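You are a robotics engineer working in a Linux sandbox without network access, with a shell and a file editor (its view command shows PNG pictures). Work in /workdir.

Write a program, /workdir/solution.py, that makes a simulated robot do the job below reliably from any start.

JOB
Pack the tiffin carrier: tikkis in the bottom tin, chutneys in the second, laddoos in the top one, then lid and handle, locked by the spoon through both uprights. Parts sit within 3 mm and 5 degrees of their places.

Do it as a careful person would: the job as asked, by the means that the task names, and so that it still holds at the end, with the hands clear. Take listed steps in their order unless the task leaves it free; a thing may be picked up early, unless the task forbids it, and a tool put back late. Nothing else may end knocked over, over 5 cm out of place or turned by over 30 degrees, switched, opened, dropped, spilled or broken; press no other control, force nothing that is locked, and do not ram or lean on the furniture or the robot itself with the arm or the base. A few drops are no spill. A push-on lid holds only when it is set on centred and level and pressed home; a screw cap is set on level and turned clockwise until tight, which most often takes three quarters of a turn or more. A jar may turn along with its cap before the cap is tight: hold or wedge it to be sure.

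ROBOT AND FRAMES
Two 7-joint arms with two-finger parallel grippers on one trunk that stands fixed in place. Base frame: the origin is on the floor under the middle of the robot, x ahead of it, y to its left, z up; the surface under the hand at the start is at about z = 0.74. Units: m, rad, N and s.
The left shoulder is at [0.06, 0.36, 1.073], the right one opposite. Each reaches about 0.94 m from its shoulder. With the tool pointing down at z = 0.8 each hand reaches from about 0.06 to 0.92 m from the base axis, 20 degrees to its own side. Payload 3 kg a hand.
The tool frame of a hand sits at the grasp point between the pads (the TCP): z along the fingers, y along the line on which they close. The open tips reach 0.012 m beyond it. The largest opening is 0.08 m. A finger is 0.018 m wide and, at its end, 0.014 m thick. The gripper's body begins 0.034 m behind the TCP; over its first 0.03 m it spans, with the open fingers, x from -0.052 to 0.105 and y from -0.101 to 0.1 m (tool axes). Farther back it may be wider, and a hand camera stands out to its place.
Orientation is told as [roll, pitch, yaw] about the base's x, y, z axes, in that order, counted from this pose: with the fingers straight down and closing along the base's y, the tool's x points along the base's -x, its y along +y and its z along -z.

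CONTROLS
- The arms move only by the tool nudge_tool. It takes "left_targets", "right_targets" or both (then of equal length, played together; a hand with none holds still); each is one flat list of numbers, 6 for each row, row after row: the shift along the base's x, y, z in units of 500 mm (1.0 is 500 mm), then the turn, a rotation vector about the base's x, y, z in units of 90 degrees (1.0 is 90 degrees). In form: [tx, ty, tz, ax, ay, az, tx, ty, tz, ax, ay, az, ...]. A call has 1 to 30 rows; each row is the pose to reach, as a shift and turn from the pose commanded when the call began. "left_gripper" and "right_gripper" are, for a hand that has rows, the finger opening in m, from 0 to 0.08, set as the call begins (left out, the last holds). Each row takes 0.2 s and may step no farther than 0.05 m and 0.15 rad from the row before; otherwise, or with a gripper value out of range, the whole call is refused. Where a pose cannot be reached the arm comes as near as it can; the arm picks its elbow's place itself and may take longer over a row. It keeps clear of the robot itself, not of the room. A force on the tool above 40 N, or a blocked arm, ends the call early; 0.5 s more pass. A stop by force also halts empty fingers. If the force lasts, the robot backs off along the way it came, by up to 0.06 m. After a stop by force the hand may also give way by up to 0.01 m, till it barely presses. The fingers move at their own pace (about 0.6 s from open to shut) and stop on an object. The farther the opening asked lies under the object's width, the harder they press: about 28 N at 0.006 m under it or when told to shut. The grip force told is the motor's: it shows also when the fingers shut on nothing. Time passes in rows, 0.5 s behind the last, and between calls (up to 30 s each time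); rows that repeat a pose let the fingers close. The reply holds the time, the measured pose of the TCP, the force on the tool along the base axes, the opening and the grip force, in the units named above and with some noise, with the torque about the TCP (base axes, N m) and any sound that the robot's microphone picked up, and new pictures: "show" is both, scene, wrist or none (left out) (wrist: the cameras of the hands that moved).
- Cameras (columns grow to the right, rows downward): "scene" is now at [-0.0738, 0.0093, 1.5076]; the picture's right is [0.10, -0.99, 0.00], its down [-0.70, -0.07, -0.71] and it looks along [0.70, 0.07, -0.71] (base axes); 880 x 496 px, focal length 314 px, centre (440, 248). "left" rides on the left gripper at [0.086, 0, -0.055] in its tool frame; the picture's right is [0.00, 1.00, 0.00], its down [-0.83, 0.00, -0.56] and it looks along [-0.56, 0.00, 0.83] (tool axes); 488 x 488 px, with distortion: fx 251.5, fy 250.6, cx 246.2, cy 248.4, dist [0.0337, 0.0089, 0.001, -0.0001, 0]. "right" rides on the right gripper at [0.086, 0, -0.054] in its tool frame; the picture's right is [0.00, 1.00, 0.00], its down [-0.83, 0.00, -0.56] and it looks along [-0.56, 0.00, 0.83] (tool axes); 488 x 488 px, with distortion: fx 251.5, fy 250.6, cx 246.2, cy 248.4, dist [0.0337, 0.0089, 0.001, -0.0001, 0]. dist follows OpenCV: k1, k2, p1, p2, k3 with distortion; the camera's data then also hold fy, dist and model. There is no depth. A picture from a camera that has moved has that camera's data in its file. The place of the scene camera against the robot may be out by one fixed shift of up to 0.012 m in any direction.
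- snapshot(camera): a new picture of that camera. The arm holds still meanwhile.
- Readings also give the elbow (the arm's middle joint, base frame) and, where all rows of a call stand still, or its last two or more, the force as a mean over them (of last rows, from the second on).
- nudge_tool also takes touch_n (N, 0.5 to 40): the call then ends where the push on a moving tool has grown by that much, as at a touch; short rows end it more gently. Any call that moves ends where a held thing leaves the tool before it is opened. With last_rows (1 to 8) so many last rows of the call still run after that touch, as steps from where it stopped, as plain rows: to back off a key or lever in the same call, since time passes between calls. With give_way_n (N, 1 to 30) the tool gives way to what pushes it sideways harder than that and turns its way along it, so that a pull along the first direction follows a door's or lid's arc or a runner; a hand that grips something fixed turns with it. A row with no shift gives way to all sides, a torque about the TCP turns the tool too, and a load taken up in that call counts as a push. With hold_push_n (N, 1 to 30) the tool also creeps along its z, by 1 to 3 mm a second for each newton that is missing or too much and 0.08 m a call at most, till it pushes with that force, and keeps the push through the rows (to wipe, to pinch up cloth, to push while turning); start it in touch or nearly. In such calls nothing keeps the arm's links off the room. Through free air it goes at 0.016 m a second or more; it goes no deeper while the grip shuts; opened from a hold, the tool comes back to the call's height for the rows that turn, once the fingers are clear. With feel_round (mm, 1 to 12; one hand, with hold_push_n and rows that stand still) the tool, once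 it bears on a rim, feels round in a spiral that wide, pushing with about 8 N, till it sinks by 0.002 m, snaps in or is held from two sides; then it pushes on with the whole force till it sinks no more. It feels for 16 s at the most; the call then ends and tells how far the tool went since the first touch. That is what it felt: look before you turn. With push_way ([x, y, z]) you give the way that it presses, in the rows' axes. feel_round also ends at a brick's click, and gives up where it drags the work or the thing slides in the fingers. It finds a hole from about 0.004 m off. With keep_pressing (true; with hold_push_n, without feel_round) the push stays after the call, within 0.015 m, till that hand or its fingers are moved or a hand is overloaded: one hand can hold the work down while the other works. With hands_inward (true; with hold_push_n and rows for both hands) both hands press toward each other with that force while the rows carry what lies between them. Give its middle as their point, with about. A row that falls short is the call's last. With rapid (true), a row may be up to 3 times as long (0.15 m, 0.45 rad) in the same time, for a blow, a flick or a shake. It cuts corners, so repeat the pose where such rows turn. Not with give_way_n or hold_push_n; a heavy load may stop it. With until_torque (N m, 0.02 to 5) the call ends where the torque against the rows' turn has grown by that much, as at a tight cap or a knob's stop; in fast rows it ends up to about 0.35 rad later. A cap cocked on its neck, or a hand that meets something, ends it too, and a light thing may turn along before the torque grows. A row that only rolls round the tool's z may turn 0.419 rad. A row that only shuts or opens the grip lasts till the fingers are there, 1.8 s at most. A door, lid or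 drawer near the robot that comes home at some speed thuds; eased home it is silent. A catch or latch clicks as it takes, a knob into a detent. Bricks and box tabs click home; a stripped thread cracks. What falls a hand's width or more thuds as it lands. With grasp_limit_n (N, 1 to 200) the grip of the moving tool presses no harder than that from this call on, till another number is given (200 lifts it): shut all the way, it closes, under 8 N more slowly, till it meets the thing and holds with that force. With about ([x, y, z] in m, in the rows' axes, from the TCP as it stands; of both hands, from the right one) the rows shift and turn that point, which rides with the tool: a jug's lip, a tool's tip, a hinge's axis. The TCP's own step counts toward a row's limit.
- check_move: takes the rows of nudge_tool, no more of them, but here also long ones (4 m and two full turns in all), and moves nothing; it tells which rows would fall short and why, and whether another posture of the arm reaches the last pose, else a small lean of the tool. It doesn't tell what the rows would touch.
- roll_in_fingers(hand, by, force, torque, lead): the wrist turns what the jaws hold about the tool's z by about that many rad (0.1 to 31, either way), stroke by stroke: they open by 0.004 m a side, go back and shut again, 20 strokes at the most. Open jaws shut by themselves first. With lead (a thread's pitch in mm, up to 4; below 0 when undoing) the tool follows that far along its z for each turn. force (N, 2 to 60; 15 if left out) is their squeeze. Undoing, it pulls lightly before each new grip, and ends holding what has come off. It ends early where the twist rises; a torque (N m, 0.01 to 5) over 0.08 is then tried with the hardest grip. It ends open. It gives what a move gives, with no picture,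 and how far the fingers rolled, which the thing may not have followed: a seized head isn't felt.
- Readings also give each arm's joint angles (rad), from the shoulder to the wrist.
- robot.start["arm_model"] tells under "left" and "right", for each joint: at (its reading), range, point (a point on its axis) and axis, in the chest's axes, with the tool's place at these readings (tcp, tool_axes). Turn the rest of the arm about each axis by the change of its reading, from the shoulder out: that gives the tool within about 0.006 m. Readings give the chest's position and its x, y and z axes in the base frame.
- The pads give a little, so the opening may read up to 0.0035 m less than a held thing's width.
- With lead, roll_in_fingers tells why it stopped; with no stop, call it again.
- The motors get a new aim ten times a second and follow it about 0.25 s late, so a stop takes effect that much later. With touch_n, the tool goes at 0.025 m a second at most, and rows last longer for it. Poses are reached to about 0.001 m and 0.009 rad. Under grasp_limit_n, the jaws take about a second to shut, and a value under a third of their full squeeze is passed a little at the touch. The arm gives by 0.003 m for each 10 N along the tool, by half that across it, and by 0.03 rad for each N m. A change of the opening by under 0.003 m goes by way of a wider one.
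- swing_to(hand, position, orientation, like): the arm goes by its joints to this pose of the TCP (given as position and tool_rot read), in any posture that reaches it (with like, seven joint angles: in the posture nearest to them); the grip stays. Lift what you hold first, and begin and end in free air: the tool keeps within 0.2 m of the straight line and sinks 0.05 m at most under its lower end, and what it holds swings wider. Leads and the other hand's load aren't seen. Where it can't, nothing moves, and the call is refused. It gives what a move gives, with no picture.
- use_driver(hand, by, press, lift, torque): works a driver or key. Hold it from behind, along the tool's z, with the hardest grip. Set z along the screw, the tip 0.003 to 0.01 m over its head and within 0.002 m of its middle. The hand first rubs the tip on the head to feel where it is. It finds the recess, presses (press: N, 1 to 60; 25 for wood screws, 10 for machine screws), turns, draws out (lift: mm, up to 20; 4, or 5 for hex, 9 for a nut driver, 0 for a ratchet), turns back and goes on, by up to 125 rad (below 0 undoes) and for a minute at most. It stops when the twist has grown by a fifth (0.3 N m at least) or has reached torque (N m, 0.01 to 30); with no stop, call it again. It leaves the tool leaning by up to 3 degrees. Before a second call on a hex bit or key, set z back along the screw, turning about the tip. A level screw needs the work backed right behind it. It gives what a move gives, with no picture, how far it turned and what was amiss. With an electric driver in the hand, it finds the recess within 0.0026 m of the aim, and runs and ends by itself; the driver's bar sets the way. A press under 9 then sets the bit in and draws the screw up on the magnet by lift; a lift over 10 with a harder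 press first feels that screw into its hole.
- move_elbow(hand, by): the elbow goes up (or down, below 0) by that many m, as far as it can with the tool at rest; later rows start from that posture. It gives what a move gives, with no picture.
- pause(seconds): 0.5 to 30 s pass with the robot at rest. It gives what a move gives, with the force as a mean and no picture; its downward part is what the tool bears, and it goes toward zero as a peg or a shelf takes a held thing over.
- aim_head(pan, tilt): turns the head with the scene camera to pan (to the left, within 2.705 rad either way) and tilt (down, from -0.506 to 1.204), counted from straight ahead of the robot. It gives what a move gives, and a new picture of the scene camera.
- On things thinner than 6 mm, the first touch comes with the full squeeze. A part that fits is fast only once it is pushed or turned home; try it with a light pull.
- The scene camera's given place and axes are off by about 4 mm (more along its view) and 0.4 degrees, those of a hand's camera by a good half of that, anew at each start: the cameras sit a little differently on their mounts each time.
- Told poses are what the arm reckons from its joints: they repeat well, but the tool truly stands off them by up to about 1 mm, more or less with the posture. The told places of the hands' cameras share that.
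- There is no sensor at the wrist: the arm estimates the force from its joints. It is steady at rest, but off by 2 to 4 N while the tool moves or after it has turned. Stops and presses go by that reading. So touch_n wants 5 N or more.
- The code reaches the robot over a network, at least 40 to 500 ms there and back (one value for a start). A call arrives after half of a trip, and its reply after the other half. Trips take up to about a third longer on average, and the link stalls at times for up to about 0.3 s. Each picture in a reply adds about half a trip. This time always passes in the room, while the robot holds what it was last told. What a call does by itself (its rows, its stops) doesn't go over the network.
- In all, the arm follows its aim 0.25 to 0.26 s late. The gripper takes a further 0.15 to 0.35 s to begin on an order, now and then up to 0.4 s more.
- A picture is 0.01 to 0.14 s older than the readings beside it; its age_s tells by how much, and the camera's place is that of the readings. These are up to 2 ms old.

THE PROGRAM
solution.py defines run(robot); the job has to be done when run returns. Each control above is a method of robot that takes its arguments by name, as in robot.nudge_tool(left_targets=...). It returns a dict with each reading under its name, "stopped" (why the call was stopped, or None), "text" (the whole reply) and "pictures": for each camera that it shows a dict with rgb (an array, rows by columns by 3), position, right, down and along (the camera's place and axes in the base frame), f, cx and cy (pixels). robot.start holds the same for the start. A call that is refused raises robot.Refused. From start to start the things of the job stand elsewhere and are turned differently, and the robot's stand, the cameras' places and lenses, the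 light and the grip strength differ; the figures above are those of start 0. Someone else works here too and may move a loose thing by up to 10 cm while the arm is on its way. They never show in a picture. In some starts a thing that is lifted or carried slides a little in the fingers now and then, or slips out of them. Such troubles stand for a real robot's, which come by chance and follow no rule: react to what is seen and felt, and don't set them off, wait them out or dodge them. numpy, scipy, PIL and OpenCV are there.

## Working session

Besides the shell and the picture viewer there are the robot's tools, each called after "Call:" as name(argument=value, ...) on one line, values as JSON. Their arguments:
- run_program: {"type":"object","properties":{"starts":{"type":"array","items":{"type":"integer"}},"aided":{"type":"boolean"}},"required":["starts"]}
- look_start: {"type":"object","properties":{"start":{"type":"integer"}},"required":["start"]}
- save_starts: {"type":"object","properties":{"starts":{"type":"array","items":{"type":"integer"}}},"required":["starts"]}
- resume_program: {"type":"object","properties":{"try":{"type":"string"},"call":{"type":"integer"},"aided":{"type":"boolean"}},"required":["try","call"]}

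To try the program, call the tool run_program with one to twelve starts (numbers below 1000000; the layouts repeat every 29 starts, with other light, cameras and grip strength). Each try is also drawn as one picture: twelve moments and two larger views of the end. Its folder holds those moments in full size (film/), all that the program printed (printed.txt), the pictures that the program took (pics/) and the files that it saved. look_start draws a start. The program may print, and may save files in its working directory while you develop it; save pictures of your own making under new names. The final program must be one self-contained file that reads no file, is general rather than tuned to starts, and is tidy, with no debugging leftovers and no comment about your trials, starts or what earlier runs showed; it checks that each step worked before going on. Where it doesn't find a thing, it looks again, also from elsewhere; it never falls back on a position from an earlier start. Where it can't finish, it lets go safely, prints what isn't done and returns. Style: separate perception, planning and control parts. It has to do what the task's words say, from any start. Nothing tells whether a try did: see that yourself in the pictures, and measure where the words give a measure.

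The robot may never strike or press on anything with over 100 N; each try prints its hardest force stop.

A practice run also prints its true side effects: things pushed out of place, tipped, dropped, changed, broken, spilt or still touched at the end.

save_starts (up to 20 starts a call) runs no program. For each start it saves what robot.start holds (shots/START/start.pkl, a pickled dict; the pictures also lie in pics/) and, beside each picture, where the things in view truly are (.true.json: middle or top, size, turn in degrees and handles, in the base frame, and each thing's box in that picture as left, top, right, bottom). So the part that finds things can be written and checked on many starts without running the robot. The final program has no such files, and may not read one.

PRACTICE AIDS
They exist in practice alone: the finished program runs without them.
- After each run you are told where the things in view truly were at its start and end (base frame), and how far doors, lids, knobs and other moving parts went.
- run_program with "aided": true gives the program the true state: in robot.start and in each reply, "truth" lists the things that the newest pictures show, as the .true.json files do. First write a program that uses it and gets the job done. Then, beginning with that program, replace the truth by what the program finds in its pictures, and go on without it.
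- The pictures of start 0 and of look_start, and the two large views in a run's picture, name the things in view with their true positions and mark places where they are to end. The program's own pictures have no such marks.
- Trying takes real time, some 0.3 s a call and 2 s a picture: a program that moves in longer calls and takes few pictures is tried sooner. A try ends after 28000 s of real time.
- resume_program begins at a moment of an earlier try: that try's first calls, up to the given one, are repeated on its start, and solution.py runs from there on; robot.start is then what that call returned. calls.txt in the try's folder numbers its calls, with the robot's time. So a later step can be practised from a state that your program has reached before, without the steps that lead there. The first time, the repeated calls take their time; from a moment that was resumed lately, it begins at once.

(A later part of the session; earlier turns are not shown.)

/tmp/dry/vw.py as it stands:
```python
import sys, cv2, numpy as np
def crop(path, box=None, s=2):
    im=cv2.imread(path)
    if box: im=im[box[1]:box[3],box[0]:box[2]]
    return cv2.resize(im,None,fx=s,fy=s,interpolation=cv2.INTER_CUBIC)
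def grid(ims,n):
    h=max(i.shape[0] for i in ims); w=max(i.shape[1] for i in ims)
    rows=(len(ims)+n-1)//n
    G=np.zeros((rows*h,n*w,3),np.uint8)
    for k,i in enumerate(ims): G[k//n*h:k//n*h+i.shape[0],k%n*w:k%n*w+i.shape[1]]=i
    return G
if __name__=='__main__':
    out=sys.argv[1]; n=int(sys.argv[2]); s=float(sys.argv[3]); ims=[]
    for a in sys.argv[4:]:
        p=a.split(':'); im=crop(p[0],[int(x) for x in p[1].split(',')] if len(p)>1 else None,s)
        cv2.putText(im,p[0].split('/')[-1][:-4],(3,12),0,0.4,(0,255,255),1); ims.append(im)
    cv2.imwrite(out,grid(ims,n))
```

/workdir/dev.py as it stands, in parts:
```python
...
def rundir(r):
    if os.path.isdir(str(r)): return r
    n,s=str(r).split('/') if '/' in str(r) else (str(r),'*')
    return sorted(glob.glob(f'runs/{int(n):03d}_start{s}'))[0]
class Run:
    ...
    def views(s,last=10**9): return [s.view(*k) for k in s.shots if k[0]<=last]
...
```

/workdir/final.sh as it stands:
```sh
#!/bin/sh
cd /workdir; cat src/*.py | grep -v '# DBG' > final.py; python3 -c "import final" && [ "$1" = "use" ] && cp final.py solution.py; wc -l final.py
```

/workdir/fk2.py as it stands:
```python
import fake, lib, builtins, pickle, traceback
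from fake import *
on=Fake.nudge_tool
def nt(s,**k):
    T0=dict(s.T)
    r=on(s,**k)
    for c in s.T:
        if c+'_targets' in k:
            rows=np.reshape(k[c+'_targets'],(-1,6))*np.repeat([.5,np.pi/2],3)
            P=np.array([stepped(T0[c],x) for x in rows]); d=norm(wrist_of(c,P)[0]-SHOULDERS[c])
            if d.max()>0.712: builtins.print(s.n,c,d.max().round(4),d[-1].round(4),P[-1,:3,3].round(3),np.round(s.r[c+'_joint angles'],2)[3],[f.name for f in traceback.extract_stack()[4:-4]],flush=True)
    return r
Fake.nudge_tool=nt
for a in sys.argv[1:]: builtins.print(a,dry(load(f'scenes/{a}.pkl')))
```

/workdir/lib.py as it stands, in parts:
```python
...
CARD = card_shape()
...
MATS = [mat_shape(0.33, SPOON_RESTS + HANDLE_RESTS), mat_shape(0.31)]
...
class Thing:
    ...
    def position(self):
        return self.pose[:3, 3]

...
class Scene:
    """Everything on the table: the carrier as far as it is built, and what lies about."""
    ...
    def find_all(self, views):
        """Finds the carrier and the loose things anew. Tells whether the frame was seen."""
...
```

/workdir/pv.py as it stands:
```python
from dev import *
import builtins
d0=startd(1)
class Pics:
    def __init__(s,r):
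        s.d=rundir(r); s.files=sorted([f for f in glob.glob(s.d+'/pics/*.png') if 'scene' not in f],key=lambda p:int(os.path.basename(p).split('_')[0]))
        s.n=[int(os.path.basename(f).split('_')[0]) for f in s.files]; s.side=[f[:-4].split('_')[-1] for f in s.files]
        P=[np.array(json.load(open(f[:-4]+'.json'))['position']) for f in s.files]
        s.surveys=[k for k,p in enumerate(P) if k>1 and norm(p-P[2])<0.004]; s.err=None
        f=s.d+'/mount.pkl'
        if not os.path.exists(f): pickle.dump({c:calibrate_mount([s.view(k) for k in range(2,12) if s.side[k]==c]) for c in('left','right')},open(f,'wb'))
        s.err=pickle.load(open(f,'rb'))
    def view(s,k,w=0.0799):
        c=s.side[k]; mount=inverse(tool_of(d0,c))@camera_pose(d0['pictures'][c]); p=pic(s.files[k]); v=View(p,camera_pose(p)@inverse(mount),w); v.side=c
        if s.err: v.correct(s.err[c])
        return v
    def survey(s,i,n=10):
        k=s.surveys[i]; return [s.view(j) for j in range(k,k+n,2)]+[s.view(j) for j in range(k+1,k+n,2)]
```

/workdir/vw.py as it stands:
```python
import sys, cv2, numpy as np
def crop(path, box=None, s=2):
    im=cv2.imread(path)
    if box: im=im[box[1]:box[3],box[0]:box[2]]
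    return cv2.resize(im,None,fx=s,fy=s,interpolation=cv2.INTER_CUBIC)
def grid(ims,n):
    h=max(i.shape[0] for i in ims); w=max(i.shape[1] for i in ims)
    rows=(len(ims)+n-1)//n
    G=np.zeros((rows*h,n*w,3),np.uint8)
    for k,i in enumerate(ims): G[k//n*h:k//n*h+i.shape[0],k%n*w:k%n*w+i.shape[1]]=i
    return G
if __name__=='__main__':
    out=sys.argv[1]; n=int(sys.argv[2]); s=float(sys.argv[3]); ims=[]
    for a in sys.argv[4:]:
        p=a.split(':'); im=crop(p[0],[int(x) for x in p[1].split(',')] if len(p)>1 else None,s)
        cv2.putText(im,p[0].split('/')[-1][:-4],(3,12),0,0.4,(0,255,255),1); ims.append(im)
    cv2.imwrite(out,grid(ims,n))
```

```bash
cd /workdir && ./final.sh use; cat > mt2.py <<'E'
from pv import *
import sys
lib.print=lambda *a:None
sup=[]; pa=lib.pick_apart
def spy(found,*a):
    if found and found[0][0] in MATS+[CARD]: sup.append(round(float(max(f.support for _,f in found)),2))
    return pa(found,*a)
lib.pick_apart=spy
class Done(Exception): pass
ff=lib.find_furnishings
def f2(*a):
    t=time.time(); r=ff(*a); raise Done(r,time.time()-t)
lib.find_furnishings=f2
for d in sys.argv[1:]:
    if '046' in d: V=[v for v in Run(d).views() if v.k>0]
    else: V=Pics(d).survey(0)
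    sup.clear()
    try: Scene().find_all(V)
    except Done as e: builtins.print(d[-3:],[((MATS+[CARD]).index(t.shape),*t.position[:2].round(3).tolist()) for t in e.args[0]],sup,round(e.args[1]),flush=True)
E
cat o1.txt o2.txt > o_before.txt
( (python3 mt2.py runs/046* runs/040_* runs/041_* > f1.txt; python3 fk2.py 2 0 4 6 8 10 12 14 16 18 20 22 24 26 28 > o1.txt 2>&1) & (python3 mt2.py runs/044_* runs/045_* > f2.txt; python3 fk2.py 21 1 3 5 7 9 11 13 15 17 19 23 25 27 > o2.txt 2>&1); wait)
```

```text
2551 final.py
Still running in the background as job /tmp/bash_jobs.1000/081680903d32 (pid 25075).
```

```bash
cd /workdir && cat f1.txt f2.txt | tr -d ' ' ; while [ ! -f /tmp/bash_jobs.1000/081680903d32/rc ] && [ $SECONDS -lt 560 ]; do sleep 5; done; grep -c calls o1.txt o2.txt
```

```text
594[(0,0.739,-0.131),(1,0.723,0.447),(2,1.027,0.123)][0.69,0.71,0.7]12
290[(1,0.714,0.287),(0,0.709,-0.287),(2,1.009,0.023)][0.66,0.61,0.68]12
291[(1,0.709,0.435),(0,0.722,-0.124),(2,0.962,0.12)][0.77,0.63,0.69]13
294[(1,0.715,0.397),(0,0.7,-0.176),(2,1.026,0.098)][0.76,0.56,0.6]12
295[(0,0.71,-0.222),(1,0.715,0.332),(2,0.987,0.024)][0.64,0.63,0.68]12
296[(1,0.698,0.333),(0,0.713,-0.239),(2,1.032,0.051)][0.68,0.59,0.66]12
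297[(1,0.699,0.423),(0,0.714,-0.17),(2,1.014,0.027)][0.7,0.57,0.69]12
301[(1,0.702,0.348),(0,0.712,-0.211),(2,0.952,-0.012)][0.63,0.59,0.66]13
302[(0,0.712,-0.262),(1,0.714,0.283),(2,1.036,-0.076)][0.68,0.66,0.64]11
303[(0,0.708,-0.272),(1,0.72,0.283),(2,0.96,0.035)][0.63,0.56,0.67]11
306[(1,0.719,0.404),(0,0.717,-0.175),(2,0.982,0.026)][0.62,0.57,0.69]12
307[(1,0.712,0.507),(0,0.716,-0.069),(2,1.022,0.105)][0.67,0.5,0.64]13
309[(1,0.714,0.437),(0,0.75,-0.109)][0.72,0.55,0.17]11
292[(1,0.762,0.399),(0,0.761,-0.162),(2,1.087,0.02)][0.78,0.62,0.7]13
311[(1,0.719,0.444),(0,0.709,-0.114),(2,1.046,0.205)][0.73,0.59,0.59]9
312[(1,0.721,0.401),(0,0.712,-0.172),(2,1.021,0.139)][0.76,0.63,0.63]12
313[(0,0.712,-0.262),(1,0.688,0.294),(2,1.001,-0.018)][0.61,0.6,0.7]12
314[(1,0.711,0.417),(0,0.711,-0.179),(2,0.957,0.022)][0.8,0.57,0.74]12
315[(1,0.695,0.388),(0,0.713,-0.161),(2,1.005,0.159)][0.65,0.52,0.64]12
581[(1,0.71,0.435),(0,0.723,-0.124),(2,0.963,0.12)][0.71,0.57,0.63]13
590[(0,0.714,-0.06),(1,0.708,0.477),(2,0.973,0.205)][0.62,0.63,0.6]12
594[(1,0.725,0.447),(0,0.737,-0.131),(2,1.026,0.12)][0.64,0.61,0.65]10
595[(1,0.709,0.481),(0,0.713,-0.061),(2,1.044,0.256)][0.81,0.64,0.69]13
601[(1,0.719,0.443),(0,0.708,-0.114),(2,1.045,0.202)][0.7,0.53,0.61]10
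608[(1,0.722,0.395),(0,0.728,-0.164),(2,0.953,0.079)][0.72,0.56,0.68]10
o1.txt:7
o2.txt:8
```

```bash
cd /workdir; cmp final.py solution.py && echo same; wc -l solution.py; grep -n '.\{101,\}\|DBG' final.py | head; ls /tmp/bash_jobs.1000/081680903d32; cat /tmp/bash_jobs.1000/081680903d32/rc 2>/dev/null; grep -h calls o1.txt o2.txt | cut -c1-130
```

```text
same
2551 solution.py
pid
stderr
stdout
waiter
2 295 calls 102s frame [0.652 0.146] left [] short [] lim [1.63 0.37 1.75 0.4  1.47 0.18 0.5 ] sw 25 elbow -0.39 wrist -0.48 wall 
0 271 calls 76s frame [0.61  0.044] left [] short [] lim [1.78 0.58 1.96 0.36 1.54 0.49 0.33] sw 37 elbow -0.43 wrist -0.61 wall -
4 261 calls 82s frame [0.606 0.094] left [] short [] lim [1.52 0.33 1.92 0.29 1.88 0.4  0.35] sw 23 elbow -0.40 wrist -0.50 wall -
6 257 calls 86s frame [0.636 0.036] left [] short [] lim [1.67 0.5  1.99 0.43 1.84 0.47 0.4 ] sw 25 elbow -0.42 wrist -0.56 wall -
8 282 calls 101s frame [0.64  0.204] left [] short [] lim [1.8  0.41 2.07 0.32 1.4  0.57 0.45] sw 28 elbow -0.37 wrist -0.38 wall 
10 314 calls 115s frame [0.636 0.192] left [] short [] lim [1.67 0.3  1.98 0.31 1.4  0.4  0.51] sw 27 elbow -0.39 wrist -0.39 wall
12 263 calls 71s frame [0.686 0.027] left [] short [] lim [1.79 0.39 2.11 0.51 1.84 0.57 0.53] sw 25 elbow -0.40 wrist -0.58 wall 
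21 296 calls 103s frame [0.616 0.134] left [] short [] lim [0.76 0.25 0.92 0.28 1.33 0.43 0.42] sw 51 elbow -0.38 wrist -0.43 wall
1 272 calls 87s frame [0.626 0.128] left [] short [] lim [1.36 0.44 1.52 0.32 1.39 0.52 0.42] sw 26 elbow -0.39 wrist -0.44 wall -
3 272 calls 84s frame [0.624 0.112] left [] short [] lim [1.61 0.41 1.61 0.33 1.42 0.14 0.43] sw 24 elbow -0.39 wrist -0.48 wall -
5 267 calls 87s frame [0.596 0.082] left [] short [] lim [1.56 0.43 1.74 0.28 1.93 0.29 0.33] sw 33 elbow -0.40 wrist -0.54 wall -
7 284 calls 99s frame [0.634 0.088] left [] short [] lim [1.73 0.37 1.93 0.38 1.67 0.47 0.43] sw 30 elbow -0.39 wrist -0.49 wall -
9 269 calls 90s frame [0.626 0.134] left [] short [] lim [1.59 0.5  1.95 0.33 1.19 0.23 0.43] sw 23 elbow -0.40 wrist -0.48 wall -
11 271 calls 80s frame [0.592 0.094] left [] short [] lim [1.61 0.52 1.98 0.25 1.9  0.39 0.31] sw 28 elbow -0.42 wrist -0.53 wall 
13 271 calls 90s frame [ 0.666 -0.   ] left [] short [] lim [1.68 0.43 1.93 0.52 1.83 0.51 0.47] sw 30 elbow -0.43 wrist -0.59 wal
```

Call:
run_program(starts=[880,884,891,885,877,887])

```text
start 880: the program ran to its end; ended at 953 s after 490 calls; force stops 0; side effects: none; picture: runs/048_start880/film.png
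truly, at the start (base frame, m): tiffin frame middle [0.734, 0.211, 0.824], turned -85.0 degrees; tiffin tin middle [0.595, 0.387, 0.776], turned 95.0 degrees; tiffin tin middle [0.568, 0.588, 0.776], turned -140.0 degrees; tiffin tin middle [0.795, 0.4, 0.776], turned -87.0 degrees; shallow tiffin lid middle [0.794, 0.59, 0.761], turned -122.0 degrees; fried tikki middle [0.537, 0.132, 0.748], turned -75.0 degrees; laddoo middle [0.618, 0.151, 0.756], turned 172.0 degrees; fried tikki middle [0.595, -0.022, 0.76], turned -40.0 degrees; laddoo middle [0.668, -0.022, 0.768], turned -90.0 degrees; fried tikki middle [0.595, -0.098, 0.76], turned 10.0 degrees; laddoo middle [0.668, -0.098, 0.768], turned -90.0 degrees; fried tikki middle [0.549, -0.199, 0.757], turned -15.0 degrees; laddoo middle [0.668, -0.174, 0.768], turned -90.0 degrees; mint chutney middle [0.766, 0.051, 0.768], turned 3.0 degrees; tamarind chutney middle [0.884, 0.07, 0.764], turned 163.0 degrees; carrying handle middle [0.75, -0.105, 0.787], turned -90.0 degrees
truly, at the end (base frame, m): tiffin frame middle [0.63, 0.193, 0.824], turned -90.0 degrees; tiffin tin middle [0.63, 0.193, 0.851], turned 46.0 degrees; tiffin tin middle [0.632, 0.193, 0.767], turned 125.0 degrees; tiffin tin middle [0.631, 0.193, 0.809], turned -161.0 degrees; shallow tiffin lid middle [0.629, 0.193, 0.878], turned -140.0 degrees; carrying handle middle [0.63, 0.192, 0.91], turned -91.0 degrees; locking spoon middle [0.63, 0.169, 0.889], turned -90.0 degrees; food board middle [0.715, -0.06, 0.752], turned -90.0 degrees
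The carrier is packed and locked.

start 884: the program ran to its end; ended at 880 s after 423 calls; force stops 0; side effects: none; picture: runs/048_start884/film.png
truly, at the start (base frame, m): tiffin frame middle [0.665, 0.171, 0.824], turned -158.0 degrees; tiffin tin middle [0.641, 0.368, 0.776], turned -91.0 degrees; tiffin tin middle [0.605, 0.534, 0.776], turned 105.0 degrees; tiffin tin middle [0.86, 0.353, 0.776], turned -178.0 degrees; shallow tiffin lid middle [0.87, 0.554, 0.761], turned 107.0 degrees; fried tikki middle [0.62, -0.017, 0.76], turned -90.0 degrees; laddoo middle [0.693, -0.017, 0.768], turned -90.0 degrees; fried tikki middle [0.615, -0.083, 0.76], turned -119.0 degrees; laddoo middle [0.693, -0.093, 0.768], turned -90.0 degrees; fried tikki middle [0.621, -0.169, 0.76], turned 10.0 degrees; laddoo middle [0.688, -0.182, 0.768], turned -165.0 degrees; fried tikki middle [0.621, -0.245, 0.76], turned 60.0 degrees; laddoo middle [0.694, -0.245, 0.768], turned -90.0 degrees; mint chutney middle [0.779, -0.047, 0.768], turned -12.0 degrees; tamarind chutney middle [0.853, 0.11, 0.756], turned 70.0 degrees; carrying handle middle [0.776, -0.175, 0.787], turned -90.0 degrees
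truly, at the end (base frame, m): tiffin frame middle [0.621, 0.12, 0.824], turned -90.0 degrees; tiffin tin middle [0.621, 0.12, 0.767], turned 175.0 degrees; tiffin tin middle [0.622, 0.121, 0.809], turned 14.0 degrees; tiffin tin middle [0.621, 0.12, 0.851], turned -169.0 degrees; shallow tiffin lid middle [0.621, 0.12, 0.878], turned 116.0 degrees; carrying handle middle [0.621, 0.12, 0.91], turned -90.0 degrees; locking spoon middle [0.621, 0.095, 0.889], turned -91.0 degrees; food board middle [0.74, -0.131, 0.752], turned -90.0 degrees
Trouble: the left arm was stopped in row 1 (left hand): the held thing left the tool; the commanded pose is now the measured one
The carrier is packed and locked.

start 891: the program ran to its end; ended at 1031 s after 490 calls; force stops 0; side effects: none; picture: runs/048_start891/film.png
truly, at the start (base frame, m): tiffin frame middle [0.832, 0.174, 0.824], turned 159.0 degrees; tiffin tin middle [0.635, 0.365, 0.776], turned -91.0 degrees; tiffin tin middle [0.647, 0.57, 0.776], turned -11.0 degrees; tiffin tin middle [0.8, 0.361, 0.776], turned -91.0 degrees; shallow tiffin lid middle [0.863, 0.599, 0.761], turned 22.0 degrees; fried tikki middle [0.595, 0.118, 0.748], turned 159.0 degrees; laddoo middle [0.67, 0.031, 0.768], turned 94.0 degrees; fried tikki middle [0.535, -0.077, 0.754], turned -111.0 degrees; laddoo middle [0.663, -0.077, 0.768], turned -88.0 degrees; fried tikki middle [0.593, -0.156, 0.76], turned 12.0 degrees; laddoo middle [0.666, -0.153, 0.768], turned -88.0 degrees; fried tikki middle [0.596, -0.232, 0.76], turned 62.0 degrees; laddoo middle [0.669, -0.229, 0.768], turned -88.0 degrees; mint chutney middle [0.739, 0.015, 0.768], turned -88.0 degrees; tamarind chutney middle [0.877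, 0.016, 0.764], turned 148.0 degrees; carrying handle middle [0.748, -0.157, 0.787], turned -88.0 degrees
truly, at the end (base frame, m): tiffin frame middle [0.615, 0.134, 0.824], turned -90.0 degrees; tiffin tin middle [0.616, 0.134, 0.851], turned 176.0 degrees; tiffin tin middle [0.615, 0.134, 0.767], turned -105.0 degrees; tiffin tin middle [0.616, 0.134, 0.809], turned -161.0 degrees; shallow tiffin lid middle [0.616, 0.133, 0.878], turned 9.0 degrees; carrying handle middle [0.615, 0.134, 0.91], turned -90.0 degrees; locking spoon middle [0.615, 0.11, 0.889], turned -89.0 degrees; food board middle [0.711, -0.114, 0.752], turned -88.0 degrees
Trouble: the frame is not where it was
The carrier is packed and locked.

start 885: the program ran to its end; ended at 1011 s after 505 calls; force stops 0; side effects: none; picture: runs/048_start885/film.png
truly, at the start (base frame, m): tiffin frame middle [0.735, 0.22, 0.824], turned -90.0 degrees; tiffin tin middle [0.634, 0.394, 0.776], turned -86.0 degrees; tiffin tin middle [0.624, 0.611, 0.776], turned -162.0 degrees; tiffin tin middle [0.799, 0.406, 0.776], turned -86.0 degrees; shallow tiffin lid middle [0.818, 0.591, 0.761], turned 143.0 degrees; fried tikki middle [0.65, 0.116, 0.756], turned -84.0 degrees; laddoo middle [0.668, 0.054, 0.768], turned -90.0 degrees; fried tikki middle [0.606, 0.012, 0.76], turned -69.0 degrees; laddoo middle [0.668, -0.022, 0.768], turned -90.0 degrees; fried tikki middle [0.595, -0.098, 0.76], turned 10.0 degrees; laddoo middle [0.668, -0.098, 0.768], turned -90.0 degrees; fried tikki middle [0.6, -0.206, 0.76], turned -52.0 degrees; laddoo middle [0.668, -0.174, 0.768], turned -90.0 degrees; mint chutney middle [0.754, 0.102, 0.768], turned -159.0 degrees; tamarind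 chutney middle [0.867, 0.135, 0.756], turned -69.0 degrees; carrying handle middle [0.75, -0.105, 0.787], turned -90.0 degrees
truly, at the end (base frame, m): tiffin frame middle [0.636, 0.192, 0.824], turned -90.0 degrees; tiffin tin middle [0.636, 0.192, 0.851], turned -107.0 degrees; tiffin tin middle [0.637, 0.192, 0.767], turned 101.0 degrees; tiffin tin middle [0.637, 0.193, 0.809], turned -159.0 degrees; shallow tiffin lid middle [0.636, 0.192, 0.878], turned 152.0 degrees; carrying handle middle [0.637, 0.192, 0.91], turned -90.0 degrees; locking spoon middle [0.635, 0.168, 0.889], turned -90.0 degrees; food board middle [0.715, -0.06, 0.752], turned -90.0 degrees
Trouble: the left arm was stopped in row 9 (left hand): the held thing left the tool; the commanded pose is now the measured one
Trouble: the left arm was stopped in row 8 (left hand): the held thing left the tool; the commanded pose is now the measured one
Trouble: the right arm was stopped in row 5 (right hand): the held thing left the tool; the commanded pose is now the measured one
The carrier is packed and locked.

start 877: the program ran to its end; ended at 1039 s after 435 calls; force stops 0; side effects: none; picture: runs/048_start877/film.png
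truly, at the start (base frame, m): tiffin frame middle [0.695, 0.161, 0.824], turned -82.0 degrees; tiffin tin middle [0.614, 0.347, 0.776], turned -93.0 degrees; tiffin tin middle [0.602, 0.608, 0.773], turned -72.0 degrees; tiffin tin middle [0.779, 0.337, 0.776], turned -93.0 degrees; shallow tiffin lid middle [0.85, 0.519, 0.761], turned 110.0 degrees; fried tikki middle [0.556, -0.026, 0.756], turned 92.0 degrees; laddoo middle [0.675, -0.053, 0.768], turned -93.0 degrees; fried tikki middle [0.575, -0.112, 0.76], turned 119.0 degrees; laddoo middle [0.671, -0.129, 0.768], turned -93.0 degrees; fried tikki middle [0.547, -0.187, 0.756], turned -128.0 degrees; laddoo middle [0.666, -0.205, 0.768], turned -93.0 degrees; fried tikki middle [0.599, -0.312, 0.76], turned -92.0 degrees; laddoo middle [0.662, -0.28, 0.768], turned -93.0 degrees; mint chutney middle [0.754, -0.007, 0.768], turned -110.0 degrees; tamarind chutney middle [0.857, 0.04, 0.756], turned -16.0 degrees; carrying handle middle [0.747, -0.216, 0.787], turned -93.0 degrees
truly, at the end (base frame, m): tiffin frame middle [0.6, 0.098, 0.824], turned -90.0 degrees; tiffin tin middle [0.599, 0.098, 0.851], turned -138.0 degrees; tiffin tin middle [0.6, 0.099, 0.767], turned -168.0 degrees; tiffin tin middle [0.6, 0.099, 0.809], turned -166.0 degrees; shallow tiffin lid middle [0.599, 0.099, 0.878], turned 150.0 degrees; carrying handle middle [0.6, 0.098, 0.91], turned -90.0 degrees; locking spoon middle [0.6, 0.074, 0.889], turned -90.0 degrees; food board middle [0.715, -0.169, 0.752], turned -93.0 degrees
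The carrier is packed and locked.

start 887: the program ran to its end; ended at 1062 s after 539 calls; force stops 0; side effects: none; picture: runs/048_start887/film.png
truly, at the start (base frame, m): tiffin frame middle [0.606, 0.223, 0.824], turned 164.0 degrees; tiffin tin middle [0.62, 0.437, 0.776], turned -97.0 degrees; tiffin tin middle [0.644, 0.649, 0.776], turned 18.0 degrees; tiffin tin middle [0.784, 0.416, 0.776], turned -97.0 degrees; shallow tiffin lid middle [0.833, 0.577, 0.761], turned 75.0 degrees; fried tikki middle [0.544, 0.089, 0.748], turned 2.0 degrees; laddoo middle [0.69, 0.059, 0.768], turned -92.0 degrees; fried tikki middle [0.607, 0.019, 0.76], turned 133.0 degrees; laddoo middle [0.677, -0.051, 0.768], turned -127.0 degrees; fried tikki middle [0.597, -0.103, 0.76], turned 8.0 degrees; laddoo middle [0.67, -0.105, 0.768], turned -92.0 degrees; fried tikki middle [0.55, -0.184, 0.758], turned 118.0 degrees; laddoo middle [0.668, -0.181, 0.768], turned -92.0 degrees; mint chutney middle [0.769, 0.04, 0.768], turned -7.0 degrees; tamarind chutney middle [0.869, 0.068, 0.768], turned 148.0 degrees; carrying handle middle [0.752, -0.115, 0.787], turned -92.0 degrees
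truly, at the end (base frame, m): tiffin frame middle [0.636, 0.186, 0.824], turned -90.0 degrees; tiffin tin middle [0.636, 0.187, 0.851], turned -155.0 degrees; tiffin tin middle [0.636, 0.187, 0.767], turned -79.0 degrees; tiffin tin middle [0.636, 0.187, 0.809], turned -176.0 degrees; shallow tiffin lid middle [0.635, 0.187, 0.878], turned 59.0 degrees; carrying handle middle [0.637, 0.186, 0.91], turned -90.0 degrees; locking spoon middle [0.635, 0.163, 0.889], turned -90.0 degrees; food board middle [0.719, -0.069, 0.752], turned -92.0 degrees
Trouble: the frame is not where it was
Trouble: the left arm was stopped in row 15 (left hand): the held thing left the tool; the commanded pose is now the measured one
Trouble: the lid is not in the fingers
The carrier is packed and locked.
```

```bash
cd /workdir; grep -h calls o1.txt o2.txt | grep -v 'left \[\] short \[\]' | cut -c1-160; grep -hc calls o1.txt o2.txt; cat chk.py; for s in 880 884 891 885 877 887; do echo == $s; cat runs/048_start$s/printed.txt; done
```

```text
24 271 calls 147s frame [0.616 0.064] left [] short [(250, 'left', np.float64(0.002))] lim [1.6  0.47 1.92 0.36 1.86 0.42 0.37] sw 23 elbow -0.41 wrist -0.50 wa
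28 255 calls 75s frame [0.604 0.128] left ['spoon'] short [] lim [1.67 0.42 1.73 0.46 2.08 0.17 0.47] sw 22 elbow -0.39 wrist -0.48 wall -0.71 swings 10
15
14
"""food places from a run's saved pictures: chk.py RUN start:x,y,yaw ..."""
from dev import *
import sys, builtins
lib.print=lambda *a,**k:None
run=sys.argv[1]; ims=[]
d0=startd(1)
for a in sys.argv[2:]:
    st,xy=a.split(':'); x,y,yaw=map(float,xy.split(',')); d=rundir(f'{run}/{st}')
    files=sorted([f for f in glob.glob(d+'/pics/*.png') if 'scene' not in f],key=lambda p:int(os.path.basename(p).split('_')[0]))
    side=lambda f:f[:-4].split('_')[-1]
    def mk(f):
        c=side(f); mount=inverse(tool_of(d0,c))@camera_pose(d0['pictures'][c]); p=pic(f)
        return View(p,camera_pose(p)@inverse(mount),0.0799)
    err={c:calibrate_mount([mk(f) for f in [f for f in files if side(f)==c][1:6]]) for c in('left','right')}
    out=[]
    for level in(1,2,3):
        S=Scene(); S.frame=Thing(FRAME,level_pose((x,y,TABLE_Z),yaw*DEG)); S.stack=[Thing(TIN,seat(S.frame,k)) for k in range(level)]
        target=seat(S.frame,level)[:3,3]; best=None
        for k,f in enumerate(files[1:-1],1):
            j=json.load(open(f[:-4]+'.json')); v=np.array(j['position'])-target
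            if any(abs(norm(v)-0.22-0.02*n)<0.006 and abs(np.arcsin(v[2]/norm(v))/DEG-80+3.2*n)<2 for n in (0,1)) and side(files[k-1])==side(f)==side(files[k+1]):
                o=ortho(mk(f),target[2]-0.02,(x-.04,x+.04),(y-.04,y+.04),0.002)[0].astype(np.uint8)
                if (cv2.cvtColor(o,cv2.COLOR_RGB2HSV)[...,1]>110).mean()>0.08: best=k
        if best is None: out.append('no view'); ims.append(np.zeros((260,260,3),np.uint8)); continue
        V=[mk(f) for f in files[best-1:best+2]]
        for v in V: v.correct(err[side(files[best])])
        follow(S.stack[-1],V,S.blockers(S.stack[-1]),spread_of()); S.find_uprights(V,S.stack[-1]); S.count_packed(Overlay(V))
        back=inverse(S.tin_floor()); spots=np.vstack([np.array(p) for p in S.menu().values()])
        out.append(str([round(float(norm(spots-apply(back,f.position)[:2]).min()*1e3),1) if tilt_of(f.pose)<DEG else 'tilted' for f in S.packed]))
        sh=list(S.menu())[0]; z=S.tin_floor()[2,3]+sh.height*(0.5 if level==3 else 1); c=S.tin_floor()[:2,3]
        im=np.ascontiguousarray(ortho(V[1],z,(c[0]-.065,c[0]+.065),(c[1]-.065,c[1]+.065),0.0005)[0][:260,:260,::-1]).astype(np.uint8)
        for p in spots:
            w=apply(S.tin_floor(),(*p,0)); cv2.circle(im,(int((c[1]+.065-w[1])/.0005),int((c[0]+.065-w[0])/.0005)),int((sh.radius+.003)/.0005),(255,0,255),1,cv2.LINE_AA)
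        cv2.putText(im,st,(3,14),0,0.5,(0,255,255),1); ims.append(im)
    builtins.print(st,*out,flush=True)
n=len(ims)//3
cv2.imwrite(f'v/food{run}.png',grid([ims[3*i+l] for l in range(3) for i in range(n)],n))
== 880
The carrier is packed and locked.
== 884
Trouble: the left arm was stopped in row 1 (left hand): the held thing left the tool; the commanded pose is now the measured one
The carrier is packed and locked.
== 891
Trouble: the frame is not where it was
The carrier is packed and locked.
== 885
Trouble: the left arm was stopped in row 9 (left hand): the held thing left the tool; the commanded pose is now the measured one
Trouble: the left arm was stopped in row 8 (left hand): the held thing left the tool; the commanded pose is now the measured one
Trouble: the right arm was stopped in row 5 (right hand): the held thing left the tool; the commanded pose is now the measured one
The carrier is packed and locked.
== 877
The carrier is packed and locked.
== 887
Trouble: the frame is not where it was
Trouble: the left arm was stopped in row 15 (left hand): the held thing left the tool; the commanded pose is now the measured one
Trouble: the lid is not in the fingers
The carrier is packed and locked.
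```

```bash
cd /workdir; python3 chk.py 048 880:0.636,0.192,90 884:0.621,0.12,90 891:0.615,0.134,90 885:0.636,0.192,90 877:0.6,0.098,90 887:0.636,0.186,90
```

```text
880 [1.8, 0.4, 0.9, 1.1] [1.6, 1.4] [0.9, 0.8, 0.5, 1.6]
884 [1.8, 2.1, 0.8, 1.1] [0.7, 1.5] [1.7, 0.7, 1.6, 0.6]
891 [0.5, 0.6, 1.0, 2.0] [0.9, 0.7] [0.5, 2.0, 0.8, 2.3]
885 [1.3, 0.5, 1.4, 1.8] [1.9, 2.3] [0.5, 0.3, 1.0, 2.7]
877 [0.4, 1.0, 0.5, 1.0] [1.6, 1.1] [1.0, 0.7, 0.6, 2.2]
887 no view [1.4, 0.9] [1.1, 1.0, 0.7, 1.2]
```

View /workdir/v/food048.png

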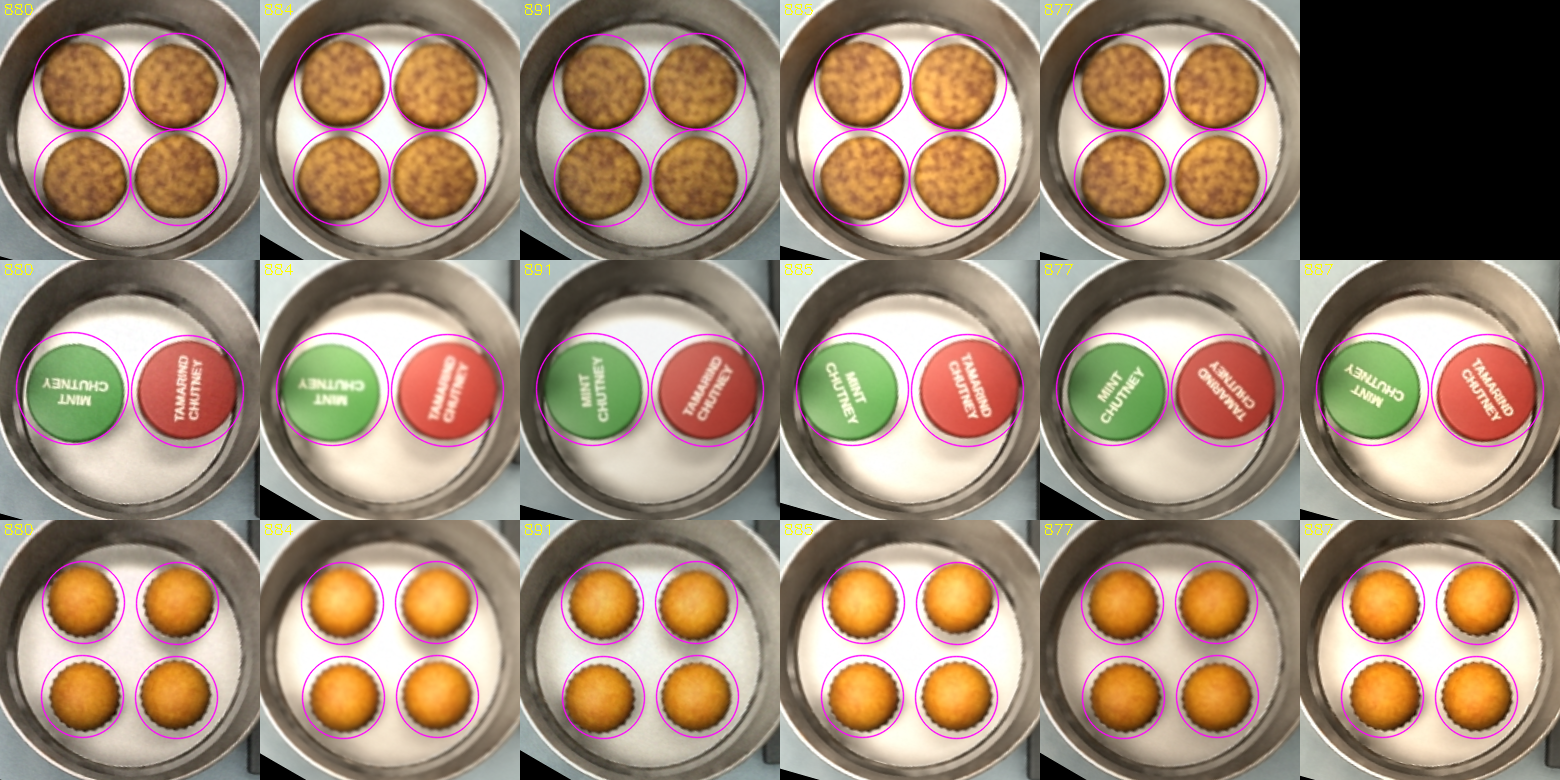

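```bash
cd /workdir; cat > chk2.py <<'E'
from dev import *
import sys
d=rundir(sys.argv[1])
files=sorted([f for f in glob.glob(d+'/pics/*.png') if 'scene' not in f],key=lambda p:int(os.path.basename(p).split('_')[0]))
a,b=int(sys.argv[2]),int(sys.argv[3])
ims=[]
for f in files[a:b]:
    im=cv2.resize(cv2.imread(f),(160,160)); cv2.putText(im,os.path.basename(f)[:-4],(2,12),0,0.4,(0,0,255),1); ims.append(im)
print(len(files))
while len(ims)%10: ims.append(np.zeros_like(ims[0]))
cv2.imwrite('v/c2.png',grid(ims,10))
E
python3 chk2.py 048/887 40 120
```

```text
185
```

Call:
run_program(starts=[888,878,883,896,889,871])

```text
start 888: the program ran to its end; ended at 1083 s after 497 calls; force stops 0; side effects: none; picture: runs/049_start888/film.png
truly, at the start (base frame, m): tiffin frame middle [0.817, 0.118, 0.824], turned -74.0 degrees; tiffin tin middle [0.625, 0.31, 0.776], turned -90.0 degrees; tiffin tin middle [0.625, 0.475, 0.776], turned -90.0 degrees; tiffin tin middle [0.79, 0.311, 0.776], turned -90.0 degrees; shallow tiffin lid middle [0.791, 0.571, 0.758], turned -10.0 degrees; fried tikki middle [0.576, 0.013, 0.757], turned -117.0 degrees; laddoo middle [0.638, 0.082, 0.758], turned -133.0 degrees; fried tikki middle [0.558, -0.088, 0.76], turned 36.0 degrees; laddoo middle [0.668, -0.122, 0.768], turned -90.0 degrees; fried tikki middle [0.55, -0.19, 0.757], turned -6.0 degrees; laddoo middle [0.641, -0.187, 0.768], turned 169.0 degrees; fried tikki middle [0.546, -0.263, 0.756], turned 157.0 degrees; laddoo middle [0.668, -0.274, 0.768], turned -90.0 degrees; mint chutney middle [0.747, -0.032, 0.768], turned -90.0 degrees; tamarind chutney middle [0.829, -0.032, 0.768], turned -90.0 degrees; carrying handle middle [0.75, -0.205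, 0.787], turned -90.0 degrees
truly, at the end (base frame, m): tiffin frame middle [0.609, 0.115, 0.824], turned -90.0 degrees; tiffin tin middle [0.609, 0.115, 0.809], turned -129.0 degrees; tiffin tin middle [0.609, 0.115, 0.851], turned -168.0 degrees; tiffin tin middle [0.61, 0.115, 0.767], turned -160.0 degrees; shallow tiffin lid middle [0.609, 0.115, 0.878], turned -34.0 degrees; carrying handle middle [0.61, 0.115, 0.91], turned -89.0 degrees; locking spoon middle [0.61, 0.091, 0.889], turned -90.0 degrees; food board middle [0.715, -0.16, 0.752], turned -90.0 degrees; tin board middle [0.707, 0.393, 0.746], turned -90.0 degrees
Trouble: the laddoo is not where it was
The carrier is packed and locked.

start 878: the program ran to its end; ended at 939 s after 470 calls; force stops 0; side effects: none; picture: runs/049_start878/film.png
truly, at the start (base frame, m): tiffin frame middle [0.622, 0.227, 0.824], turned 12.0 degrees; tiffin tin middle [0.614, 0.418, 0.776], turned -91.0 degrees; tiffin tin middle [0.589, 0.602, 0.776], turned 12.0 degrees; tiffin tin middle [0.779, 0.415, 0.776], turned -91.0 degrees; shallow tiffin lid middle [0.789, 0.601, 0.761], turned 41.0 degrees; fried tikki middle [0.573, 0.094, 0.76], turned -17.0 degrees; laddoo middle [0.637, 0.05, 0.768], turned -28.0 degrees; fried tikki middle [0.57, 0.019, 0.76], turned -90.0 degrees; laddoo middle [0.658, -0.028, 0.768], turned 115.0 degrees; fried tikki middle [0.545, -0.103, 0.755], turned -15.0 degrees; laddoo middle [0.668, -0.098, 0.768], turned -90.0 degrees; fried tikki middle [0.59, -0.194, 0.76], turned 56.0 degrees; laddoo middle [0.668, -0.174, 0.768], turned -90.0 degrees; mint chutney middle [0.763, 0.069, 0.768], turned -176.0 degrees; tamarind chutney middle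 [0.859, 0.1, 0.768], turned 3.0 degrees; carrying handle middle [0.75, -0.105, 0.787], turned -90.0 degrees
truly, at the end (base frame, m): tiffin frame middle [0.64, 0.204, 0.824], turned 90.0 degrees; tiffin tin middle [0.64, 0.204, 0.851], turned -140.0 degrees; tiffin tin middle [0.64, 0.205, 0.767], turned -86.0 degrees; tiffin tin middle [0.64, 0.205, 0.809], turned -169.0 degrees; shallow tiffin lid middle [0.64, 0.204, 0.878], turned 17.0 degrees; carrying handle middle [0.64, 0.205, 0.91], turned -90.0 degrees; locking spoon middle [0.639, 0.181, 0.889], turned -89.0 degrees; food board middle [0.715, -0.06, 0.752], turned -90.0 degrees
Trouble: the left arm was stopped in row 5 (left hand): the held thing left the tool; the commanded pose is now the measured one
The carrier is packed and locked.

start 883: the program ran to its end; ended at 852 s after 422 calls; force stops 0; side effects: none; picture: runs/049_start883/film.png
truly, at the start (base frame, m): tiffin frame middle [0.755, 0.015, 0.824], turned -86.0 degrees; tiffin tin middle [0.64, 0.202, 0.776], turned -89.0 degrees; tiffin tin middle [0.631, 0.431, 0.776], turned -121.0 degrees; tiffin tin middle [0.805, 0.205, 0.776], turned -89.0 degrees; shallow tiffin lid middle [0.881, 0.396, 0.76], turned -152.0 degrees; fried tikki middle [0.542, -0.052, 0.748], turned 48.0 degrees; laddoo middle [0.643, -0.144, 0.768], turned -123.0 degrees; fried tikki middle [0.593, -0.217, 0.76], turned -129.0 degrees; laddoo middle [0.661, -0.235, 0.768], turned -87.0 degrees; fried tikki middle [0.561, -0.314, 0.76], turned -66.0 degrees; laddoo middle [0.628, -0.31, 0.768], turned -81.0 degrees; fried tikki middle [0.547, -0.389, 0.756], turned 125.0 degrees; laddoo middle [0.67, -0.386, 0.768],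 turned -87.0 degrees; mint chutney middle [0.735, -0.14, 0.768], turned -87.0 degrees; tamarind chutney middle [0.817, -0.136, 0.768], turned -87.0 degrees; carrying handle middle [0.748, -0.313, 0.787], turned -87.0 degrees
truly, at the end (base frame, m): tiffin frame middle [0.665, -0.001, 0.824], turned -90.0 degrees; tiffin tin middle [0.667, -0.001, 0.767], turned -146.0 degrees; tiffin tin middle [0.667, -0.001, 0.809], turned 161.0 degrees; tiffin tin middle [0.667, -0.002, 0.851], turned -101.0 degrees; shallow tiffin lid middle [0.666, -0.002, 0.878], turned -157.0 degrees; carrying handle middle [0.666, -0.001, 0.91], turned -90.0 degrees; locking spoon middle [0.665, -0.024, 0.889], turned -89.0 degrees; food board middle [0.71, -0.27, 0.752], turned -87.0 degrees; tin board middle [0.721, 0.286, 0.746], turned -89.0 degrees
The carrier is packed and locked.

start 896: the program ran to its end; ended at 846 s after 432 calls; force stops 0; side effects: none; picture: runs/049_start896/film.png
truly, at the start (base frame, m): tiffin frame middle [0.746, 0.111, 0.824], turned -93.0 degrees; tiffin tin middle [0.633, 0.308, 0.776], turned -90.0 degrees; tiffin tin middle [0.651, 0.558, 0.774], turned -179.0 degrees; tiffin tin middle [0.798, 0.308, 0.776], turned -90.0 degrees; shallow tiffin lid middle [0.841, 0.486, 0.761], turned 169.0 degrees; fried tikki middle [0.586, 0.044, 0.748], turned 3.0 degrees; laddoo middle [0.63, -0.067, 0.768], turned 84.0 degrees; fried tikki middle [0.565, -0.118, 0.76], turned 62.0 degrees; laddoo middle [0.663, -0.13, 0.768], turned -90.0 degrees; fried tikki middle [0.536, -0.203, 0.755], turned 68.0 degrees; laddoo middle [0.65, -0.183, 0.768], turned 15.0 degrees; fried tikki middle [0.564, -0.298, 0.76], turned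 -116.0 degrees; laddoo middle [0.632, -0.301, 0.768], turned -158.0 degrees; mint chutney middle [0.743, -0.04, 0.768], turned -90.0 degrees; tamarind chutney middle [0.854, -0.017, 0.768], turned -57.0 degrees; carrying handle middle [0.744, -0.213, 0.787], turned -90.0 degrees
truly, at the end (base frame, m): tiffin frame middle [0.603, 0.084, 0.824], turned -90.0 degrees; tiffin tin middle [0.603, 0.085, 0.851], turned -126.0 degrees; tiffin tin middle [0.603, 0.086, 0.767], turned 92.0 degrees; tiffin tin middle [0.603, 0.086, 0.809], turned -153.0 degrees; shallow tiffin lid middle [0.603, 0.085, 0.878], turned -179.0 degrees; carrying handle middle [0.603, 0.085, 0.91], turned -89.0 degrees; locking spoon middle [0.604, 0.061, 0.889], turned -89.0 degrees; food board middle [0.71, -0.168, 0.752], turned -90.0 degrees; tin board middle [0.715, 0.39, 0.746], turned -90.0 degrees
The carrier is packed and locked.

start 889: the program ran to its end; ended at 779 s after 392 calls; force stops 0; side effects: none; picture: runs/049_start889/film.png
truly, at the start (base frame, m): tiffin frame middle [0.619, 0.182, 0.824], turned 82.0 degrees; tiffin tin middle [0.632, 0.358, 0.776], turned -90.0 degrees; tiffin tin middle [0.605, 0.603, 0.775], turned -158.0 degrees; tiffin tin middle [0.797, 0.358, 0.776], turned -90.0 degrees; shallow tiffin lid middle [0.853, 0.557, 0.761], turned 145.0 degrees; fried tikki middle [0.637, 0.048, 0.76], turned 55.0 degrees; laddoo middle [0.703, 0.005, 0.768], turned -89.0 degrees; fried tikki middle [0.632, -0.072, 0.76], turned -39.0 degrees; laddoo middle [0.705, -0.071, 0.768], turned -89.0 degrees; fried tikki middle [0.598, -0.148, 0.76], turned -143.0 degrees; laddoo middle [0.706, -0.147, 0.768], turned -89.0 degrees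; fried tikki middle [0.605, -0.228, 0.76], turned 141.0 degrees; laddoo middle [0.708, -0.223, 0.768], turned -89.0 degrees; mint chutney middle [0.811, 0.012, 0.768], turned 27.0 degrees; tamarind chutney middle [0.797, 0.132, 0.756], turned -101.0 degrees; carrying handle middle [0.789, -0.152, 0.787], turned -89.0 degrees
truly, at the end (base frame, m): tiffin frame middle [0.619, 0.182, 0.824], turned 82.0 degrees; tiffin tin middle [0.62, 0.182, 0.851], turned -113.0 degrees; tiffin tin middle [0.621, 0.182, 0.767], turned 99.0 degrees; tiffin tin middle [0.621, 0.182, 0.809], turned -169.0 degrees; shallow tiffin lid middle [0.619, 0.182, 0.878], turned 141.0 degrees; carrying handle middle [0.62, 0.182, 0.91], turned -98.0 degrees; locking spoon middle [0.616, 0.159, 0.889], turned -97.0 degrees; food board middle [0.753, -0.108, 0.752], turned -89.0 degrees
The carrier is packed and locked.

start 871: the program ran to its end; ended at 963 s after 466 calls; force stops 0; side effects: none; picture: runs/049_start871/film.png
truly, at the start (base frame, m): tiffin frame middle [0.627, 0.173, 0.824], turned -86.0 degrees; tiffin tin middle [0.626, 0.357, 0.776], turned -92.0 degrees; tiffin tin middle [0.622, 0.608, 0.774], turned -79.0 degrees; tiffin tin middle [0.791, 0.352, 0.776], turned -92.0 degrees; shallow tiffin lid middle [0.853, 0.55, 0.761], turned -145.0 degrees; fried tikki middle [0.557, -0.014, 0.757], turned 164.0 degrees; laddoo middle [0.657, -0.014, 0.768], turned 97.0 degrees; fried tikki middle [0.604, -0.087, 0.76], turned -39.0 degrees; laddoo middle [0.675, -0.108, 0.768], turned 166.0 degrees; fried tikki middle [0.604, -0.163, 0.76], turned 11.0 degrees; laddoo middle [0.677, -0.162, 0.768], turned -89.0 degrees; fried tikki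 middle [0.605, -0.239, 0.76], turned 61.0 degrees; laddoo middle [0.678, -0.238, 0.768], turned -89.0 degrees; mint chutney middle [0.768, -0.013, 0.768], turned -96.0 degrees; tamarind chutney middle [0.879, 0.122, 0.756], turned 137.0 degrees; carrying handle middle [0.759, -0.168, 0.787], turned -89.0 degrees
truly, at the end (base frame, m): tiffin frame middle [0.612, 0.125, 0.824], turned -90.0 degrees; tiffin tin middle [0.612, 0.127, 0.851], turned 172.0 degrees; tiffin tin middle [0.611, 0.127, 0.767], turned -172.0 degrees; tiffin tin middle [0.611, 0.127, 0.809], turned -163.0 degrees; shallow tiffin lid middle [0.611, 0.127, 0.878], turned -141.0 degrees; carrying handle middle [0.613, 0.125, 0.91], turned -90.0 degrees; locking spoon middle [0.612, 0.101, 0.889], turned -90.0 degrees; food board middle [0.724, -0.123, 0.752], turned -89.0 degrees
Trouble: the tikki is not in the fingers
Trouble: the tin is not in the fingers
The carrier is packed and locked.
```

```bash
cd /workdir; python3 chk.py 049 888:0.609,0.115,90 878:0.64,0.204,90 883:0.665,-0.001,90 896:0.603,0.084,90 889:0.619,0.182,82 871:0.612,0.125,90
```

```text
888 [1.2, 2.2, 0.7, 0.5] [0.5, 0.8] [2.3, 0.7, 0.6, 1.3]
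878 [0.7, 0.8, 0.4, 1.4] [1.1, 1.4] [0.3, 0.7, 1.2, 0.9]
883 [1.1, 0.7, 0.5, 1.0] [0.5, 1.1] [1.4, 1.0, 0.3, 0.6]
896 [1.7, 0.9, 0.6, 1.0] [1.5, 1.7] [1.1, 0.6, 0.6, 0.5]
889 [0.6, 0.8, 0.4, 0.6] [2.0, 0.4] no view
871 [0.7, 1.3, 0.5, 0.0] [1.0, 1.2] [1.1, 0.1, 1.0, 1.1]
```

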